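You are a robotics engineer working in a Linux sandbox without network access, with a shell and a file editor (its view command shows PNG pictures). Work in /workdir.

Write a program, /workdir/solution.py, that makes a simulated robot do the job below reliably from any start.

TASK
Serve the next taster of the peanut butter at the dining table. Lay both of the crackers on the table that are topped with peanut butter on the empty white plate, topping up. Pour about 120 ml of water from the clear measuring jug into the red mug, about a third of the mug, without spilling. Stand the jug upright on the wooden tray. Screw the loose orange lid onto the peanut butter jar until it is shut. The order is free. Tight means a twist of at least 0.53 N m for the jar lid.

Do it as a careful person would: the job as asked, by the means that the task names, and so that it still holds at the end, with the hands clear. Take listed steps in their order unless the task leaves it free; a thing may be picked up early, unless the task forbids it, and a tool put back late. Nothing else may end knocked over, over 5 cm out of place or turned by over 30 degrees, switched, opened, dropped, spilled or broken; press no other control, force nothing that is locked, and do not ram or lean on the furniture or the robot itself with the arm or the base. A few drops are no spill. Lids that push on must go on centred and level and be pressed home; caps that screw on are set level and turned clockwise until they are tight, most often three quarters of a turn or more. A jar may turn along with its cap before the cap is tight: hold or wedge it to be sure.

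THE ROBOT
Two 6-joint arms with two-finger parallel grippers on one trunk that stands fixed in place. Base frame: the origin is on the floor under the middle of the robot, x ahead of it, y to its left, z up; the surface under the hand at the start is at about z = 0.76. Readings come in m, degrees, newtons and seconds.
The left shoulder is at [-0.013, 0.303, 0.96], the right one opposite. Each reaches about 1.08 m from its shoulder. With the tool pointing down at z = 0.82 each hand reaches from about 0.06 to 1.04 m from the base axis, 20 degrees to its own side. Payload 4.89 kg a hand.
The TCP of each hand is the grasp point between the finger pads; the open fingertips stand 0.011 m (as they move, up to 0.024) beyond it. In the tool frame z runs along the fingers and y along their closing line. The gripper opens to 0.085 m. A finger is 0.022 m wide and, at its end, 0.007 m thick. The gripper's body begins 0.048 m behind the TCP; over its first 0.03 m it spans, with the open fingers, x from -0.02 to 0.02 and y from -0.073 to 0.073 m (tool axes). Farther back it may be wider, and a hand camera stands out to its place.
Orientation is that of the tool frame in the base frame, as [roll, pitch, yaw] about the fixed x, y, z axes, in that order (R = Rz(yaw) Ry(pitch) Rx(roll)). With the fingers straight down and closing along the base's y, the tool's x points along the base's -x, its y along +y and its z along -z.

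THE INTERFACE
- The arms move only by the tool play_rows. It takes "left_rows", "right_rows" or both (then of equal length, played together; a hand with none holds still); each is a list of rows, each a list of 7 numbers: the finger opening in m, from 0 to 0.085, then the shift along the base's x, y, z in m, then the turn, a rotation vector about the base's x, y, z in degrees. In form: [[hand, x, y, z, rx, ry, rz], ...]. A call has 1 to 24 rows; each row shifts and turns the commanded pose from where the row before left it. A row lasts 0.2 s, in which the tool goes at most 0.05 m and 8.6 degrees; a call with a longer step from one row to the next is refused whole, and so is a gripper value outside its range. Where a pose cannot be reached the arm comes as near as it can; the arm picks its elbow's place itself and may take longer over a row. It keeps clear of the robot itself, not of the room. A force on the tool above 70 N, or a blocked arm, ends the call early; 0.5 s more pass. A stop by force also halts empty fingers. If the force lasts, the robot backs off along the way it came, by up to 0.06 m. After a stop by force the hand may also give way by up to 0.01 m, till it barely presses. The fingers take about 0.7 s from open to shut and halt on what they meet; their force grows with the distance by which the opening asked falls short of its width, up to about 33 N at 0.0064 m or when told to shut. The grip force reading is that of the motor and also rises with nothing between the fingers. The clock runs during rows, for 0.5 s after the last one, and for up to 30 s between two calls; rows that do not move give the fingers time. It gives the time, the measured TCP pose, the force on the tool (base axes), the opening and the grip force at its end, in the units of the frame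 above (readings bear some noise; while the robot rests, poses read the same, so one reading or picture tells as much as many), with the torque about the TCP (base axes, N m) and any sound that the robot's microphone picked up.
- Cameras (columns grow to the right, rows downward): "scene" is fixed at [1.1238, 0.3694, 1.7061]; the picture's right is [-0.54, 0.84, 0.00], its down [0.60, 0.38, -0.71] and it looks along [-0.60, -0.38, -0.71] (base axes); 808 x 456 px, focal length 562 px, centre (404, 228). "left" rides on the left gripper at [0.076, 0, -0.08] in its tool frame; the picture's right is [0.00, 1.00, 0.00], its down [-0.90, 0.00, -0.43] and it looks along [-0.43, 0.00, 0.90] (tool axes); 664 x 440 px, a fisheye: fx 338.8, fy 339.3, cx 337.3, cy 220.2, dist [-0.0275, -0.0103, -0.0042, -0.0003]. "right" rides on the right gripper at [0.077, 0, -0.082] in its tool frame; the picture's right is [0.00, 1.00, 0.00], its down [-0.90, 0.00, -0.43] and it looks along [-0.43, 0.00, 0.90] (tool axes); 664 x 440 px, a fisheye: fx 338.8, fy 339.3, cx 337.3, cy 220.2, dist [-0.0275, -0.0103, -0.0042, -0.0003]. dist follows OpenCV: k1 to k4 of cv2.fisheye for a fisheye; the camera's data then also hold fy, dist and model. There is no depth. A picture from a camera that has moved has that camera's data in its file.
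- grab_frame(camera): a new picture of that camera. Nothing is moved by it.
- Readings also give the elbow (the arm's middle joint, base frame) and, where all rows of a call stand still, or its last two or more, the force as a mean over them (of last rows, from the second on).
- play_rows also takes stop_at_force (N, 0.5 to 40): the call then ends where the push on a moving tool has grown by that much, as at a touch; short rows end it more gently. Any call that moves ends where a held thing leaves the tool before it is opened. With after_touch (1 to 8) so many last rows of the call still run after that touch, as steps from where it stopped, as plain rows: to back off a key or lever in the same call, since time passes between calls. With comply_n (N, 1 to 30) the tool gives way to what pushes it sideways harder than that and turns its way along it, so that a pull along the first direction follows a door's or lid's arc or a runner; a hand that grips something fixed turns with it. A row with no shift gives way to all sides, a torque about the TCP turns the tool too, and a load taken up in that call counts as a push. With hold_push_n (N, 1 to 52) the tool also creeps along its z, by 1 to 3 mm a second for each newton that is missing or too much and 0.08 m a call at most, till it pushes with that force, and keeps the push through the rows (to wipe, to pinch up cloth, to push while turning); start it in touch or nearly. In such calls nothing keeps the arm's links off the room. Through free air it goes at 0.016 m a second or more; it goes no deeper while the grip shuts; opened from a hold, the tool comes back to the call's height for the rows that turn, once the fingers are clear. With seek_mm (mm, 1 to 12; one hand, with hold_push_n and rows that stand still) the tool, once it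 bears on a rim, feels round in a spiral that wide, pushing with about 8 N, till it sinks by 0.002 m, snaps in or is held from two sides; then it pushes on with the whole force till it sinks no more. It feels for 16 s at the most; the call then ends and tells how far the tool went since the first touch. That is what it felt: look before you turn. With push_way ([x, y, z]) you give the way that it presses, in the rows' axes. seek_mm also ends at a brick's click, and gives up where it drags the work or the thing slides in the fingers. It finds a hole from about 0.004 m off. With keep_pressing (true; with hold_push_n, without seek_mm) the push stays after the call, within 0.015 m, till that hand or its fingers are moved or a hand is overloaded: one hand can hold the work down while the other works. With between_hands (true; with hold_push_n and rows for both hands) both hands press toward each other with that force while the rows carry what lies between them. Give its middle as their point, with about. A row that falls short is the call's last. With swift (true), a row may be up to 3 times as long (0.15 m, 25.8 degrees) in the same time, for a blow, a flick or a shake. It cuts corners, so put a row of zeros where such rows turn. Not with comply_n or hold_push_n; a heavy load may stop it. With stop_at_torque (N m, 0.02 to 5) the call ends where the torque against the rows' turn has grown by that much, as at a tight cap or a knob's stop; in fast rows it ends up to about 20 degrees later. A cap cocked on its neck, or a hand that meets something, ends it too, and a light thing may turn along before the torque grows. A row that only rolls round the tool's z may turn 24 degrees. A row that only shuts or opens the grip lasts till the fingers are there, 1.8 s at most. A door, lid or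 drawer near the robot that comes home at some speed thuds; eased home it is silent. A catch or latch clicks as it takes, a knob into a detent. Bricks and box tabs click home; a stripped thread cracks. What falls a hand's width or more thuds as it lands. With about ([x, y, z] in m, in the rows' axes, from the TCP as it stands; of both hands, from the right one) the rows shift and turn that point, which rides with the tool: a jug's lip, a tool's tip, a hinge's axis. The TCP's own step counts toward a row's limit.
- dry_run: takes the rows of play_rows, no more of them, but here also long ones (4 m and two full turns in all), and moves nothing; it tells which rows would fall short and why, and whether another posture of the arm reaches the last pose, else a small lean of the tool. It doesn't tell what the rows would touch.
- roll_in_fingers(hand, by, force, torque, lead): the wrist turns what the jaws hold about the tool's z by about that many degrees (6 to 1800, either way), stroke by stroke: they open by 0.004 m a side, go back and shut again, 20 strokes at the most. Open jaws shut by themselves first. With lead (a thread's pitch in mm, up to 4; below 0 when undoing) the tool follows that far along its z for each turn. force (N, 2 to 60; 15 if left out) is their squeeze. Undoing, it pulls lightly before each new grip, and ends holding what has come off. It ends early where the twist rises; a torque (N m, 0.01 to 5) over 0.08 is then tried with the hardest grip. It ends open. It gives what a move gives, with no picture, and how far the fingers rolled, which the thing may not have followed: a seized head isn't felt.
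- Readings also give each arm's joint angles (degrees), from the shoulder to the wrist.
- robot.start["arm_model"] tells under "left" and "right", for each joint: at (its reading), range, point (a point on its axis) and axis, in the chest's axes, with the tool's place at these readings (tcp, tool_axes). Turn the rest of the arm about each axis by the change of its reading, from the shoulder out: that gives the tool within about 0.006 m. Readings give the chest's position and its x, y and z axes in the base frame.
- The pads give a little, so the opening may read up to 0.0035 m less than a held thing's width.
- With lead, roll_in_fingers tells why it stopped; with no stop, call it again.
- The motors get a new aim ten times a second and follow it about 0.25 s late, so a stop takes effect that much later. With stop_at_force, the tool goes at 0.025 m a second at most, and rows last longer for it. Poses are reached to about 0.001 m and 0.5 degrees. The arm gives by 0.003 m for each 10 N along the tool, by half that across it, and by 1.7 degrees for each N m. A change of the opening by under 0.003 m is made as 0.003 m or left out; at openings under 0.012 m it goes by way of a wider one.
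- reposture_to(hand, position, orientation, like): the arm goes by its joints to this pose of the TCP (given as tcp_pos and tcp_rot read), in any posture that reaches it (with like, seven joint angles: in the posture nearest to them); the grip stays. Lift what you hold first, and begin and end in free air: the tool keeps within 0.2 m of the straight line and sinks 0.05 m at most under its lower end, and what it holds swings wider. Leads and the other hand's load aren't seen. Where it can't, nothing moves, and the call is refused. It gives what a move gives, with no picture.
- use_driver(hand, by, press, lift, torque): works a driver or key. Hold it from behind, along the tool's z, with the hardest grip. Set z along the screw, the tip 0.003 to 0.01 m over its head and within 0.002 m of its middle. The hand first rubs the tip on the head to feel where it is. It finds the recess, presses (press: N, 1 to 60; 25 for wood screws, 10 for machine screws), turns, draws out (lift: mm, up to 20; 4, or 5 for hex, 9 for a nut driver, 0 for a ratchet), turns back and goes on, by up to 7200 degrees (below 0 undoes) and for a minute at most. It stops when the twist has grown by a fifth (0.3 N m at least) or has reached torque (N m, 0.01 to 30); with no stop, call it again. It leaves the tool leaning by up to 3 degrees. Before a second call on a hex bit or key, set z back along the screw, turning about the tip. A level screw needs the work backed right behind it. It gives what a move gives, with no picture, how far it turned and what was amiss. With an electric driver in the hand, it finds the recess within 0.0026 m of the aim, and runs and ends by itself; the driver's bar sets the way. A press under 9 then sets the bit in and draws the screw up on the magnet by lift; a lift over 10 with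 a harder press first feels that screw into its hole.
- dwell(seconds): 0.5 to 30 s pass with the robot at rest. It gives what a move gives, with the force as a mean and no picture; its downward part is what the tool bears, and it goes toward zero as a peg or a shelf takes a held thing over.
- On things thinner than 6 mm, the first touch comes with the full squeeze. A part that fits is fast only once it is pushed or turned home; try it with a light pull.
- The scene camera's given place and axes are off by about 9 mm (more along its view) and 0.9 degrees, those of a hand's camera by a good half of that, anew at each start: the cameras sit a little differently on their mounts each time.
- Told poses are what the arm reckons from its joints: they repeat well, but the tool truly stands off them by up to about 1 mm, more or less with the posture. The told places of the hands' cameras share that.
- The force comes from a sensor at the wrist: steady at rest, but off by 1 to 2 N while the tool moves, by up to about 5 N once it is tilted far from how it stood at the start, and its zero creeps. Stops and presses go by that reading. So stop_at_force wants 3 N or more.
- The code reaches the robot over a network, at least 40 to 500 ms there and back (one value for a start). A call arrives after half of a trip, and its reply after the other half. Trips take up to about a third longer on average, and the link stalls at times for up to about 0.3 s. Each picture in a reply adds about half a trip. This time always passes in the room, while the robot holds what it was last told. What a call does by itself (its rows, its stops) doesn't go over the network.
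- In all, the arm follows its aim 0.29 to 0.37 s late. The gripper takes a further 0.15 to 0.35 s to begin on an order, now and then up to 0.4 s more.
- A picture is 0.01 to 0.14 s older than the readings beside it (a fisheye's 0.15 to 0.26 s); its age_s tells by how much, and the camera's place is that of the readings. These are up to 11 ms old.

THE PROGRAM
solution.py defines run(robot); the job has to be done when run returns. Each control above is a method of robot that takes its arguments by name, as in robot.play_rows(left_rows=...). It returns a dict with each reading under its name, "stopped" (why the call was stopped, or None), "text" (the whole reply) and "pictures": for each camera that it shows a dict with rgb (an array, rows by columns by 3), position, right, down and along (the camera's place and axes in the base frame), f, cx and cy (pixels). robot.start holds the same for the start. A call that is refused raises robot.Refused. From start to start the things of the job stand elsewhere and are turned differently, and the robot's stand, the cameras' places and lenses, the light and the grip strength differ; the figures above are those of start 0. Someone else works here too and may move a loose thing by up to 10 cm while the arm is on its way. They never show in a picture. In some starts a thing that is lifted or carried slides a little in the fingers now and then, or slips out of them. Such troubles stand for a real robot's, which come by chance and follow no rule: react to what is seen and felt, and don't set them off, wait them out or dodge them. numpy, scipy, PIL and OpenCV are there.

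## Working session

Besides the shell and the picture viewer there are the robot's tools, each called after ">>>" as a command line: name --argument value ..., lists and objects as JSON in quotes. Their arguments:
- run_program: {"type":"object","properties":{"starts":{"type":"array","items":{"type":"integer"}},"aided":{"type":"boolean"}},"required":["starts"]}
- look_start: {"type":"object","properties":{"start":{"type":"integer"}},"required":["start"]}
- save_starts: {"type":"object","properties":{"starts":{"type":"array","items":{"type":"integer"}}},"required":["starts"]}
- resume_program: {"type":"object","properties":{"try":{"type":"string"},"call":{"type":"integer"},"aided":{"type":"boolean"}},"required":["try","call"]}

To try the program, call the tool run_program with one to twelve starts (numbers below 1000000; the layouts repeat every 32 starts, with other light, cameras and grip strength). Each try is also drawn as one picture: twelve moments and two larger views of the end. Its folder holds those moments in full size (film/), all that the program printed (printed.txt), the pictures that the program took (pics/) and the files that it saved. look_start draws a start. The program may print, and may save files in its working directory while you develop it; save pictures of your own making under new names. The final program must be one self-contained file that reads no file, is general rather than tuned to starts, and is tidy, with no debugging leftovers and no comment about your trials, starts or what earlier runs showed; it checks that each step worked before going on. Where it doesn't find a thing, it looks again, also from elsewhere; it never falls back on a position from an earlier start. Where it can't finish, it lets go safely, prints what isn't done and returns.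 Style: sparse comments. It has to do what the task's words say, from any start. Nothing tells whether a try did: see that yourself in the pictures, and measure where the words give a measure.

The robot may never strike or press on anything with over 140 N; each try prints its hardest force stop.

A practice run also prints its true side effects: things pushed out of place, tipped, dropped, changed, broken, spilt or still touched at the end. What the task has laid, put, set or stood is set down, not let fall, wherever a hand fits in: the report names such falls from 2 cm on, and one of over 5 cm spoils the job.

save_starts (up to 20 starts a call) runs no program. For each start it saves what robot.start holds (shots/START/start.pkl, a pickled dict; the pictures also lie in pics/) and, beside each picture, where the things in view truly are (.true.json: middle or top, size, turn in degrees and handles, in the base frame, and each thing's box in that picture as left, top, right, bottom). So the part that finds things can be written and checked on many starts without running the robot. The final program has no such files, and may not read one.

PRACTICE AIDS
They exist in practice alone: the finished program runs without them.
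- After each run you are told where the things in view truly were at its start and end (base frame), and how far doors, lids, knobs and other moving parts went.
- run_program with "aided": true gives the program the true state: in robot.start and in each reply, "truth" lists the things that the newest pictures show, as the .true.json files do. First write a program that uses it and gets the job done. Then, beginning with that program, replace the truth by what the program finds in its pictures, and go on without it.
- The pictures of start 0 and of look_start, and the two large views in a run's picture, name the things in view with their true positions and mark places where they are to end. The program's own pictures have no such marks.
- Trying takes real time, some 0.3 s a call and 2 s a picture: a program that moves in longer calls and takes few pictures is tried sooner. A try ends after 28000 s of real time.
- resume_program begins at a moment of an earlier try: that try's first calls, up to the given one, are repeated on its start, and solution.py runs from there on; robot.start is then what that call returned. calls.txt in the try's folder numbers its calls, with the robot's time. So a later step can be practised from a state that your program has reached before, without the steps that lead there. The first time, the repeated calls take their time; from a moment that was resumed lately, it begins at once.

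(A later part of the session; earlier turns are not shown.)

>>> run_program --starts '[114330,118269,86757,97261,124834,90696]' --aided true

```text
start 114330: the program ran to its end; ended at 294 s after 167 calls; force stops 0; side effects: none; picture: runs/048_start114330/film.png
truly, at the start (base frame, m): topped cracker middle [0.705, -0.443, 0.762], turned -19.0 degrees; snack plate middle [0.62, -0.08, 0.77], turned 180.0 degrees; topped cracker middle [0.471, -0.231, 0.762], turned 104.0 degrees; measuring jug middle [0.296, -0.183, 0.832], turned 30.0 degrees; mug middle [0.307, 0.037, 0.807], turned -14.0 degrees; wooden tray middle [0.409, 0.324, 0.791], turned 176.0 degrees; peanut butter jar middle [0.533, -0.427, 0.808], turned -54.0 degrees; mini pumpkin middle [0.39, -0.728, 0.957], turned -160.0 degrees; frozen button middle [0.443, -0.674, 0.837], slid to -0.0 (shut 0.0, open 0.002); pine cone middle [0.629, -0.709, 0.943], turned -160.0 degrees; reheat button middle [0.443, -0.674, 0.813], slid to -0.0 (shut 0.0, open 0.002); browning dial middle [0.37, -0.657, 0.809], turned to 100.0 degrees (shut 0.0, open 250.0); pepper shaker cap middle [0.603, -0.682, 0.864], turned 180.0 degrees; silk flower bunch middle [0.374, -0.855, 1.049], turned 180.0 degrees; cancel button middle [0.443, -0.674, 0.789], slid to -0.0 (shut 0.0, open 0.002); toaster lever middle [0.392, -0.778, 0.865], slid to -0.0 (shut 0.0, open 0.06)
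truly, at the end (base frame, m): topped cracker middle [0.625, -0.113, 0.768], turned 99.0 degrees; snack plate middle [0.62, -0.08, 0.77], turned -179.0 degrees; topped cracker middle [0.612, -0.045, 0.768], turned -167.0 degrees; measuring jug middle [0.296, -0.183, 0.832], turned 30.0 degrees; mug middle [0.307, 0.037, 0.807], turned -14.0 degrees; wooden tray middle [0.409, 0.324, 0.791], turned 176.0 degrees; peanut butter jar middle [0.533, -0.427, 0.808], turned -54.0 degrees; brew button middle [0.82, -0.662, 1.02], slid to -0.0 (shut 0.0, open 0.002); pine cone middle [0.629, -0.709, 0.943], turned -160.0 degrees; pepper shaker cap middle [0.603, -0.682, 0.864], turned 180.0 degrees; salt shaker cap middle [0.663, -0.682, 0.864], turned 180.0 degrees; coffee maker lid middle [0.842, -0.797, 1.103], turned to -0.0 degrees (shut 0.0, open 100.0)
truly, parts that move: frozen button slides from 0 (shut) to 2 (open) mm: -0 at the start, -0 to -0 on the way, -0 at the end; reheat button slides from 0 (shut) to 2 (open) mm: -0 at the start, -0 to -0 on the way, -0 at the end; browning dial turns from 0 (shut) to 250 (open) degrees: 100 at the start, 100 to 100 on the way, 100 at the end; cancel button slides from 0 (shut) to 2 (open) mm: -0 at the start, -0 to -0 on the way, -0 at the end; toaster lever slides from 0 (shut) to 60 (open) mm: -0 at the start, -0 to -0 on the way, -0 at the end; brew button slides from 0 (shut) to 2 (open) mm: -0 at the start, -0 to -0 on the way, -0 at the end; stop button slides from 0 (shut) to 2 (open) mm: -0 at the start, -0 to -0 on the way, -0 at the end; coffee maker lid turns from 0 (shut) to 100 (open) degrees: -0 at the start, -0 to -0 on the way, -0 at the end
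55 served plate shifted [ 0.027 -0.034  0.   ] 0
56 Trouble: the cracker slipped out of the right hand
110 served plate shifted [0.0863 0.0189 0.    ] 1
114 Trouble: the plate is no longer where it was

start 118269: the program ran to its end; ended at 407 s after 215 calls; force stops 0; side effects: none; picture: runs/048_start118269/film.png
truly, at the start (base frame, m): topped cracker middle [0.514, -0.326, 0.762], turned 11.0 degrees; snack plate middle [0.62, -0.03, 0.77], turned 180.0 degrees; topped cracker middle [0.559, -0.411, 0.762], turned 77.0 degrees; measuring jug middle [0.325, -0.259, 0.832], turned -77.0 degrees; mug middle [0.438, 0.079, 0.807], turned 131.0 degrees; wooden tray middle [0.391, 0.389, 0.791], turned 18.0 degrees; peanut butter jar middle [0.675, -0.455, 0.808], turned -151.0 degrees; pine cone middle [0.629, -0.659, 0.943], turned -160.0 degrees; pepper shaker cap middle [0.603, -0.632, 0.864], turned 180.0 degrees; mini pumpkin middle [0.39, -0.678, 0.957], turned -160.0 degrees; salt shaker cap middle [0.663, -0.632, 0.864], turned 180.0 degrees; peanut butter dollop middle [0.558, -0.412, 0.768]; frozen button middle [0.443, -0.624, 0.837], slid to -0.0 (shut 0.0, open 0.002); brew button middle [0.82, -0.612, 1.02], slid to -0.0 (shut 0.0, open 0.002); vinegar cruet cap middle [0.605, -0.692, 0.864], turned 180.0 degrees; peanut butter dollop middle [0.515, -0.326, 0.769]
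truly, at the end (base frame, m): topped cracker middle [0.627, 0.005, 0.768], turned 81.0 degrees; snack plate middle [0.62, -0.03, 0.77], turned 180.0 degrees; topped cracker middle [0.615, -0.059, 0.768], turned 167.0 degrees; measuring jug middle [0.325, -0.259, 0.832], turned -77.0 degrees; mug middle [0.438, 0.079, 0.807], turned 131.0 degrees; wooden tray middle [0.391, 0.389, 0.791], turned 18.0 degrees; peanut butter jar middle [0.675, -0.455, 0.808], turned -151.0 degrees; pine cone middle [0.629, -0.659, 0.943], turned -160.0 degrees; pepper shaker cap middle [0.603, -0.632, 0.864], turned 180.0 degrees; salt shaker cap middle [0.663, -0.632, 0.864], turned 180.0 degrees; coffee maker lid middle [0.842, -0.747, 1.103], turned to -0.0 degrees (shut 0.0, open 100.0); painted pumpkin middle [0.592, -0.768, 0.983], turned 180.0 degrees; mini pumpkin middle [0.39, -0.678, 0.957], turned -160.0 degrees; vinegar cruet cap middle [0.605, -0.692, 0.864], turned 180.0 degrees; pepper shaker middle [0.603, -0.632, 0.826], turned 180.0 degrees; salt shaker middle [0.663, -0.632, 0.826], turned 180.0 degrees
truly, parts that move: frozen button slides from 0 (shut) to 2 (open) mm: -0 at the start, -0 to -0 on the way, -0 at the end; brew button slides from 0 (shut) to 2 (open) mm: -0 at the start, -0 to -0 on the way, -0 at the end; stop button slides from 0 (shut) to 2 (open) mm: -0 at the start, -0 to -0 on the way, -0 at the end; coffee maker lid turns from 0 (shut) to 100 (open) degrees: -0 at the start, -0 to -0 on the way, -0 at the end; reheat button slides from 0 (shut) to 2 (open) mm: -0 at the start, -0 to -0 on the way, -0 at the end; cancel button slides from 0 (shut) to 2 (open) mm: -0 at the start, -0 to -0 on the way, -0 at the end; browning dial turns from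 0 (shut) to 250 (open) degrees: 100 at the start, 100 to 100 on the way, 100 at the end
55 served plate shifted [-0.0429 -0.0852  0.    ] 0
58 Trouble: the plate is no longer where it was
124 served plate shifted [-0.0116  0.0868  0.    ] 1
127 Trouble: the plate is no longer where it was
167 Trouble: the cracker slipped out of the right hand

start 86757: the program ran to its end; ended at 332 s after 177 calls; force stops 0; side effects: none; picture: runs/048_start86757/film.png
truly, at the start (base frame, m): topped cracker middle [0.611, -0.46, 0.762], turned -159.0 degrees; snack plate middle [0.67, -0.03, 0.77], turned -180.0 degrees; topped cracker middle [0.589, -0.37, 0.762], turned -165.0 degrees; measuring jug middle [0.413, -0.218, 0.832], turned 101.0 degrees; mug middle [0.377, 0.124, 0.807], turned -15.0 degrees; wooden tray middle [0.451, 0.334, 0.791], turned -6.0 degrees; peanut butter jar middle [0.887, -0.197, 0.808], turned 35.0 degrees; mini pumpkin middle [0.44, -0.678, 0.957], turned -160.0 degrees; pine cone middle [0.679, -0.659, 0.943], turned -160.0 degrees; frozen button middle [0.493, -0.624, 0.837], slid to -0.0 (shut 0.0, open 0.002); pepper shaker cap middle [0.653, -0.632, 0.864], turned -180.0 degrees; peanut butter dollop middle [0.59, -0.37, 0.768]; peanut butter dollop middle [0.61, -0.46, 0.769]; silk flower bunch middle [0.424, -0.805, 1.049], turned 180.0 degrees; reheat button middle [0.493, -0.624, 0.813], slid to -0.0 (shut 0.0, open 0.002); browning dial middle [0.421, -0.606, 0.809], turned to 100.0 degrees (shut 0.0, open 250.0)
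truly, at the end (base frame, m): topped cracker middle [0.663, -0.062, 0.768], turned 78.0 degrees; snack plate middle [0.67, -0.03, 0.77], turned -180.0 degrees; topped cracker middle [0.676, 0.005, 0.768], turned 82.0 degrees; measuring jug middle [0.413, -0.218, 0.832], turned 101.0 degrees; mug middle [0.377, 0.124, 0.807], turned -15.0 degrees; wooden tray middle [0.451, 0.334, 0.791], turned -6.0 degrees; peanut butter jar middle [0.887, -0.197, 0.808], turned 35.0 degrees; pine cone middle [0.679, -0.659, 0.943], turned -160.0 degrees; pepper shaker cap middle [0.653, -0.632, 0.864], turned -180.0 degrees; mini pumpkin middle [0.44, -0.678, 0.957], turned -160.0 degrees; salt shaker cap middle [0.713, -0.632, 0.864], turned -180.0 degrees; painted pumpkin middle [0.642, -0.768, 0.983], turned 180.0 degrees; vinegar cruet cap middle [0.655, -0.692, 0.864], turned 180.0 degrees; frozen button middle [0.493, -0.624, 0.837], slid to -0.0 (shut 0.0, open 0.002); coffee maker lid middle [0.892, -0.746, 1.103], turned to -0.0 degrees (shut 0.0, open 100.0); silk flower bunch middle [0.424, -0.805, 1.049], turned 180.0 degrees
truly, parts that move: frozen button slides from 0 (shut) to 2 (open) mm: -0 at the start, -0 to -0 on the way, -0 at the end; reheat button slides from 0 (shut) to 2 (open) mm: -0 at the start, -0 to -0 on the way, -0 at the end; browning dial turns from 0 (shut) to 250 (open) degrees: 100 at the start, 100 to 100 on the way, 100 at the end; brew button slides from 0 (shut) to 2 (open) mm: -0 at the start, -0 to -0 on the way, -0 at the end; stop button slides from 0 (shut) to 2 (open) mm: -0 at the start, -0 to -0 on the way, -0 at the end; strong button slides from 0 (shut) to 2 (open) mm: -0 at the start, -0 to -0 on the way, -0 at the end; coffee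 maker lid turns from 0 (shut) to 100 (open) degrees: -0 at the start, -0 to -0 on the way, -0 at the end; cancel button slides from 0 (shut) to 2 (open) mm: -0 at the start, -0 to -0 on the way, -0 at the end
55 served plate shifted [ 0.0153 -0.0987  0.    ] 0
58 Trouble: the plate is no longer where it was
121 served plate shifted [ 0.0111 -0.0618  0.    ] 1
124 Trouble: the plate is no longer where it was

start 97261: the program ran to its end; ended at 308 s after 177 calls; force stops 0; side effects: none; picture: runs/048_start97261/film.png
truly, at the start (base frame, m): topped cracker middle [0.611, -0.434, 0.762], turned 47.0 degrees; snack plate middle [0.62, -0.08, 0.77], turned -180.0 degrees; topped cracker middle [0.494, -0.269, 0.762], turned 168.0 degrees; measuring jug middle [0.387, -0.126, 0.832], turned -160.0 degrees; mug middle [0.336, 0.119, 0.807], turned 29.0 degrees; wooden tray middle [0.44, 0.43, 0.791], turned 91.0 degrees; peanut butter jar middle [0.571, -0.534, 0.808], turned 67.0 degrees; teaspoon middle [0.705, 0.085, 0.767], turned -85.0 degrees; mug middle [0.685, 0.255, 0.807], turned 150.0 degrees; mini pumpkin middle [0.39, -0.728, 0.957], turned -160.0 degrees; teaspoon middle [0.762, 0.09, 0.767], turned -92.0 degrees; pine cone middle [0.629, -0.709, 0.943], turned -160.0 degrees; peanut butter dollop middle [0.612, -0.433, 0.769]; pepper shaker cap middle [0.603, -0.682, 0.864], turned -180.0 degrees; frozen button middle [0.443, -0.674, 0.837], slid to -0.0 (shut 0.0, open 0.002); peanut butter dollop middle [0.494, -0.27, 0.768]
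truly, at the end (base frame, m): topped cracker middle [0.618, -0.114, 0.768], turned 87.0 degrees; snack plate middle [0.62, -0.08, 0.77], turned -180.0 degrees; topped cracker middle [0.622, -0.044, 0.768], turned 178.0 degrees; measuring jug middle [0.387, -0.126, 0.832], turned -160.0 degrees; mug middle [0.336, 0.119, 0.807], turned 29.0 degrees; wooden tray middle [0.44, 0.43, 0.791], turned 91.0 degrees; peanut butter jar middle [0.571, -0.534, 0.808], turned 67.0 degrees; brew button middle [0.82, -0.662, 1.02], slid to -0.0 (shut 0.0, open 0.002); pine cone middle [0.629, -0.709, 0.943], turned -160.0 degrees; pepper shaker cap middle [0.603, -0.682, 0.864], turned -180.0 degrees; salt shaker cap middle [0.663, -0.682, 0.864], turned -180.0 degrees; coffee maker lid middle [0.842, -0.796, 1.103], turned to -0.0 degrees (shut 0.0, open 100.0)
truly, parts that move: frozen button slides from 0 (shut) to 2 (open) mm: -0 at the start, -0 to -0 on the way, -0 at the end; reheat button slides from 0 (shut) to 2 (open) mm: -0 at the start, -0 to -0 on the way, -0 at the end; brew button slides from 0 (shut) to 2 (open) mm: -0 at the start, -0 to -0 on the way, -0 at the end; stop button slides from 0 (shut) to 2 (open) mm: -0 at the start, -0 to -0 on the way, -0 at the end; coffee maker lid turns from 0 (shut) to 100 (open) degrees: -0 at the start, -0 to -0 on the way, -0 at the end; browning dial turns from 0 (shut) to 250 (open) degrees: 100 at the start, 100 to 100 on the way, 100 at the end; cancel button slides from 0 (shut) to 2 (open) mm: -0 at the start, -0 to -0 on the way, -0 at the end
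55 served plate shifted [ 0.0177 -0.0484  0.    ] 0
59 Trouble: the plate is no longer where it was
122 served plate shifted [-0.0116 -0.0535  0.    ] 1
125 Trouble: the plate is no longer where it was

start 124834: the program ran to its end; ended at 524 s after 283 calls; force stops 0; side effects: none; picture: runs/048_start124834/film.png
truly, at the start (base frame, m): topped cracker middle [0.506, -0.384, 0.762], turned -168.0 degrees; snack plate middle [0.62, -0.13, 0.77], turned -180.0 degrees; topped cracker middle [0.507, -0.283, 0.762], turned -48.0 degrees; measuring jug middle [0.328, -0.265, 0.832], turned 59.0 degrees; mug middle [0.301, 0.04, 0.807], turned 31.0 degrees; wooden tray middle [0.438, 0.353, 0.791], turned -95.0 degrees; peanut butter jar middle [0.621, -0.447, 0.808], turned -141.0 degrees; peanut butter dollop middle [0.505, -0.384, 0.769]; peanut butter dollop middle [0.507, -0.282, 0.768]; jar lid middle [0.599, -0.306, 0.77], turned -180.0 degrees; mini pumpkin middle [0.39, -0.778, 0.957], turned -160.0 degrees; frozen button middle [0.443, -0.724, 0.837], slid to -0.0 (shut 0.0, open 0.002); tasting card middle [0.67, -0.368, 0.76], its own corners [[0.766, -0.321, 0.76], [0.597, -0.29, 0.76], [0.574, -0.414, 0.76], [0.743, -0.445, 0.76]], 100% lying open; browning dial middle [0.371, -0.706, 0.809], turned to 100.0 degrees (shut 0.0, open 250.0); reheat button middle [0.443, -0.724, 0.813], slid to -0.0 (shut 0.0, open 0.002); pepper shaker cap middle [0.603, -0.732, 0.864], turned -180.0 degrees
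truly, at the end (base frame, m): topped cracker middle [0.564, -0.123, 0.773], turned -98.0 degrees; snack plate middle [0.62, -0.13, 0.77], turned 180.0 degrees; topped cracker middle [0.636, -0.096, 0.768], turned 155.0 degrees; measuring jug middle [0.328, -0.265, 0.832], turned 59.0 degrees; mug middle [0.301, 0.04, 0.807], turned 31.0 degrees; wooden tray middle [0.438, 0.353, 0.791], turned -95.0 degrees; peanut butter jar middle [0.621, -0.447, 0.808], turned -141.0 degrees; brew button middle [0.82, -0.712, 1.02], slid to -0.0 (shut 0.0, open 0.002); pine cone middle [0.629, -0.759, 0.943], turned -160.0 degrees; tasting card middle [0.67, -0.368, 0.76], its own corners [[0.766, -0.321, 0.76], [0.597, -0.29, 0.76], [0.574, -0.414, 0.76], [0.743, -0.445, 0.76]], 100% lying open
truly, parts that move: frozen button slides from 0 (shut) to 2 (open) mm: -0 at the start, -0 to -0 on the way, -0 at the end; browning dial turns from 0 (shut) to 250 (open) degrees: 100 at the start, 100 to 100 on the way, 100 at the end; reheat button slides from 0 (shut) to 2 (open) mm: -0 at the start, -0 to -0 on the way, -0 at the end; brew button slides from 0 (shut) to 2 (open) mm: -0 at the start, -0 to -0 on the way, -0 at the end; stop button slides from 0 (shut) to 2 (open) mm: -0 at the start, -0 to -0 on the way, -0 at the end; strong button slides from 0 (shut) to 2 (open) mm: -0 at the start, -0 to -0 on the way, -0 at the end
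55 served plate shifted [-0.022  -0.0585  0.    ] 0
58 Trouble: the plate is no longer where it was
60 Trouble: the cracker slipped out of the right hand
119 served plate shifted [-0.0024  0.0675  0.    ] 1
122 Trouble: the plate is no longer where it was
162 Trouble: the cracker slipped out of the right hand
193 Trouble: the cracker slipped out of the right hand
226 Trouble: the cracker slipped out of the right hand
258 Trouble: the cracker slipped out of the right hand

start 90696: the program ran to its end; ended at 305 s after 178 calls; force stops 0; side effects: none; picture: runs/048_start90696/film.png
truly, at the start (base frame, m): topped cracker middle [0.676, -0.452, 0.762], turned 112.0 degrees; snack plate middle [0.67, -0.08, 0.77], turned -180.0 degrees; topped cracker middle [0.55, -0.48, 0.762], turned 167.0 degrees; measuring jug middle [0.424, -0.077, 0.832], turned 92.0 degrees; mug middle [0.434, 0.198, 0.807], turned -107.0 degrees; wooden tray middle [0.397, 0.439, 0.791], turned 169.0 degrees; peanut butter jar middle [0.844, -0.147, 0.808], turned 113.0 degrees; mug middle [0.735, 0.255, 0.807], turned 150.0 degrees; teaspoon middle [0.755, 0.085, 0.767], turned -85.0 degrees; jar lid middle [0.649, -0.256, 0.77], turned -180.0 degrees; peanut butter dollop middle [0.551, -0.481, 0.768]; peanut butter dollop middle [0.676, -0.451, 0.769]; teaspoon middle [0.812, 0.09, 0.767], turned -92.0 degrees; pine cone middle [0.679, -0.709, 0.943], turned -160.0 degrees
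truly, at the end (base frame, m): topped cracker middle [0.682, -0.046, 0.768], turned -17.0 degrees; snack plate middle [0.67, -0.08, 0.77], turned 180.0 degrees; topped cracker middle [0.66, -0.111, 0.768], turned -110.0 degrees; measuring jug middle [0.424, -0.077, 0.832], turned 92.0 degrees; mug middle [0.434, 0.198, 0.807], turned -107.0 degrees; wooden tray middle [0.397, 0.439, 0.791], turned 169.0 degrees; peanut butter jar middle [0.844, -0.147, 0.808], turned 113.0 degrees; pine cone middle [0.679, -0.709, 0.943], turned -160.0 degrees; pepper shaker cap middle [0.653, -0.682, 0.864], turned -180.0 degrees; salt shaker cap middle [0.713, -0.682, 0.864], turned -180.0 degrees; mini pumpkin middle [0.44, -0.728, 0.957], turned -160.0 degrees
truly, parts that move: stop button slides from 0 (shut) to 2 (open) mm: -0 at the start, -0 to -0 on the way, -0 at the end; strong button slides from 0 (shut) to 2 (open) mm: -0 at the start, -0 to -0 on the way, -0 at the end; brew button slides from 0 (shut) to 2 (open) mm: -0 at the start, -0 to -0 on the way, -0 at the end; frozen button slides from 0 (shut) to 2 (open) mm: -0 at the start, -0 to -0 on the way, -0 at the end; reheat button slides from 0 (shut) to 2 (open) mm: -0 at the start, -0 to -0 on the way, -0 at the end; browning dial turns from 0 (shut) to 250 (open) degrees: 100 at the start, 100 to 100 on the way, 100 at the end; cancel button slides from 0 (shut) to 2 (open) mm: -0 at the start, -0 to -0 on the way, -0 at the end
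55 served plate shifted [0.0697 0.0139 0.    ] 0
60 Trouble: the plate is no longer where it was
123 served plate shifted [0.0025 0.0458 0.    ] 1
126 Trouble: the plate is no longer where it was
```

```bash
cd /workdir && cat build.sh && awk 'length>120' src/*.py; ./build.sh final && wc -l solution.py && grep -n "truth\|pickle\|open(" solution.py; diff <(cat out/solution_045.py) solution.py
```

```text
#!/bin/bash
# build.sh dev|final [extra files]
cd /workdir; m=$1; shift
case $m in
 final) cat src/*.py > solution.py;;
 dev) cat src/*.py "$@" dev/rec.py > solution.py;;
 exp) cat src/[123]*.py "$@" dev/rec.py > solution.py;;
esac
python3 -m py_compile solution.py && wc -l solution.py
1987 solution.py
1987 solution.py
732c732
<         return match(x) > self.sure and apart(x, self.position) < reach
---
>         return match(x) > self.sure + 0.1 and apart(x, self.position) < reach
1656c1656
<             if tray.stands_in([view := eye.look()], 0.02):
---
>             if table.confirm(eye, tray):
1660c1660
<         table.check_hold(hand, view, leeway=0.008)
---
>         table.check_hold(hand, eye.look(steady=True), leeway=0.008)
1673,1674c1673,1674
<         table, hand, plate = self.table, self.hand, self.plate
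<         table.employ(hand)
---
>         plate = self.plate
>         self.table.employ(self.hand)
1676,1680c1676
<             table.settle(hand, plate, lambda: overhead(plate.position - [0.03, 0.05, 0], 0.2, 180))
<             views = [hand.look(steady=True)]
<             for cracker in self.crackers:
<                 if not cracker.rating or (self.laid(cracker) and table.update(cracker, views, 0.02) is None):
<                     self.examine(cracker)
---
>             self.review()
1686a1683,1694
>     def review(self):
>         """Finds the plate, what lies on it and goes with it, and any cracker whose place is not known."""
>         table, hand, plate = self.table, self.hand, self.plate
>         offsets = {cracker: cracker.position - plate.position for cracker in self.crackers if self.laid(cracker)}
>         table.settle(hand, plate, lambda: overhead(plate.position - [0.03, 0.05, 0], 0.2, 180))
>         for cracker, offset in offsets.items():
>             cracker.position = plate.position + offset
>         views = [hand.look(steady=True)]
>         for cracker in self.crackers:
>             if not cracker.rating or (cracker in offsets and table.update(cracker, views, 0.02) is None):
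>                 self.examine(cracker)
> 
1733,1737c1741,1750
<         table.take(hand, cracker)
<         tool = self.choose_place(cracker, hand.grasp) @ hand.grasp
<         table.go(hand, tool.raised(cracker.lift - Plate.floor), still=0)
<         table.update(plate, [hand.look()])
<         table.set_down(hand, self.choose_place(cracker, hand.grasp))
---
>         try:
>             table.take(hand, cracker)
>         except OutOfReach:
>             cracker.rating = 0.0    # it may lie otherwise than believed
>             raise
>         place = self.choose_place(cracker, hand.grasp)
>         table.go(hand, (place @ hand.grasp).raised(cracker.lift - Plate.floor), still=0)
>         if not plate.stands_in([hand.look()], 0.008):
>             raise Trouble("the plate is no longer where it was")
>         table.set_down(hand, place)
```

```bash
cd /workdir && cat dev/all.sh; cp solution.py out/solution_049.py; sed -n 1,60p solution.py
```

```text
cd /workdir; (python3 dev/fake3.py $(seq 0 15) "$@" > /tmp/f1.txt 2>&1 & python3 dev/fake3.py $(seq 16 31) "$@" > /tmp/f2.txt 2>&1; wait; cat /tmp/f1.txt /tmp/f2.txt | sed -e 's/time [0-9]* calls [0-9]* pics [0-9]*//' -e 's/ jar 0.0 0//' -e "s/[]',[]//g" | cut -c1-130 | uniq > /tmp/all.txt; grep -v -B0 '^> [0-9]' -A1 /tmp/all.txt | head -50; echo; grep '^> [0-9]' /tmp/all.txt | awk '{for(i=1;i<=NF;i++){if($i=="gap")g=$(i+1);if($i=="arms")a=$(i+1)} printf "%s:%s/%s ",$2,g,a}')
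"""Serve the peanut butter taster: pour the water, lay the crackers, shut the jar.

Lengths are in metres and angles in degrees, in the robot's base frame.
"""
from contextlib import suppress
from copy import copy
from functools import cached_property
from itertools import product
from typing import NamedTuple

import cv2
import numpy as np
from scipy import ndimage
from scipy.optimize import differential_evolution, least_squares, minimize
from scipy.sparse.csgraph import dijkstra
from scipy.spatial.transform import Rotation

TABLE = 0.76
UP = np.array([0.0, 0.0, 1.0])
OPEN = 0.085
WRIST = 0.055       # its radius


class Trouble(Exception):
    """A step did not work."""


class OutOfReach(Trouble):
    """An arm has no way to do what it should."""


# ---------------------------------------------------------------- geometry

def turn(vector):
    return Rotation.from_rotvec(vector, degrees=True).as_matrix()


def turn_vector(R):
    return Rotation.from_matrix(R).as_rotvec(degrees=True)


def unit(v):
    return np.asarray(v, float) / np.linalg.norm(v)


def heading(azimuth, elevation=0.0):
    a, e = np.radians(azimuth), np.radians(elevation)
    return np.stack([np.cos(a) * np.cos(e), np.sin(a) * np.cos(e), np.sin(e) + 0 * a], -1)


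def azimuth_of(v):
    return np.degrees(np.arctan2(v[1], v[0]))


def wrap(angle, period=360):
    return (angle + period / 2) % period - period / 2


def apart(a, b):
    return np.hypot(a[0] - b[0], a[1] - b[1])
```

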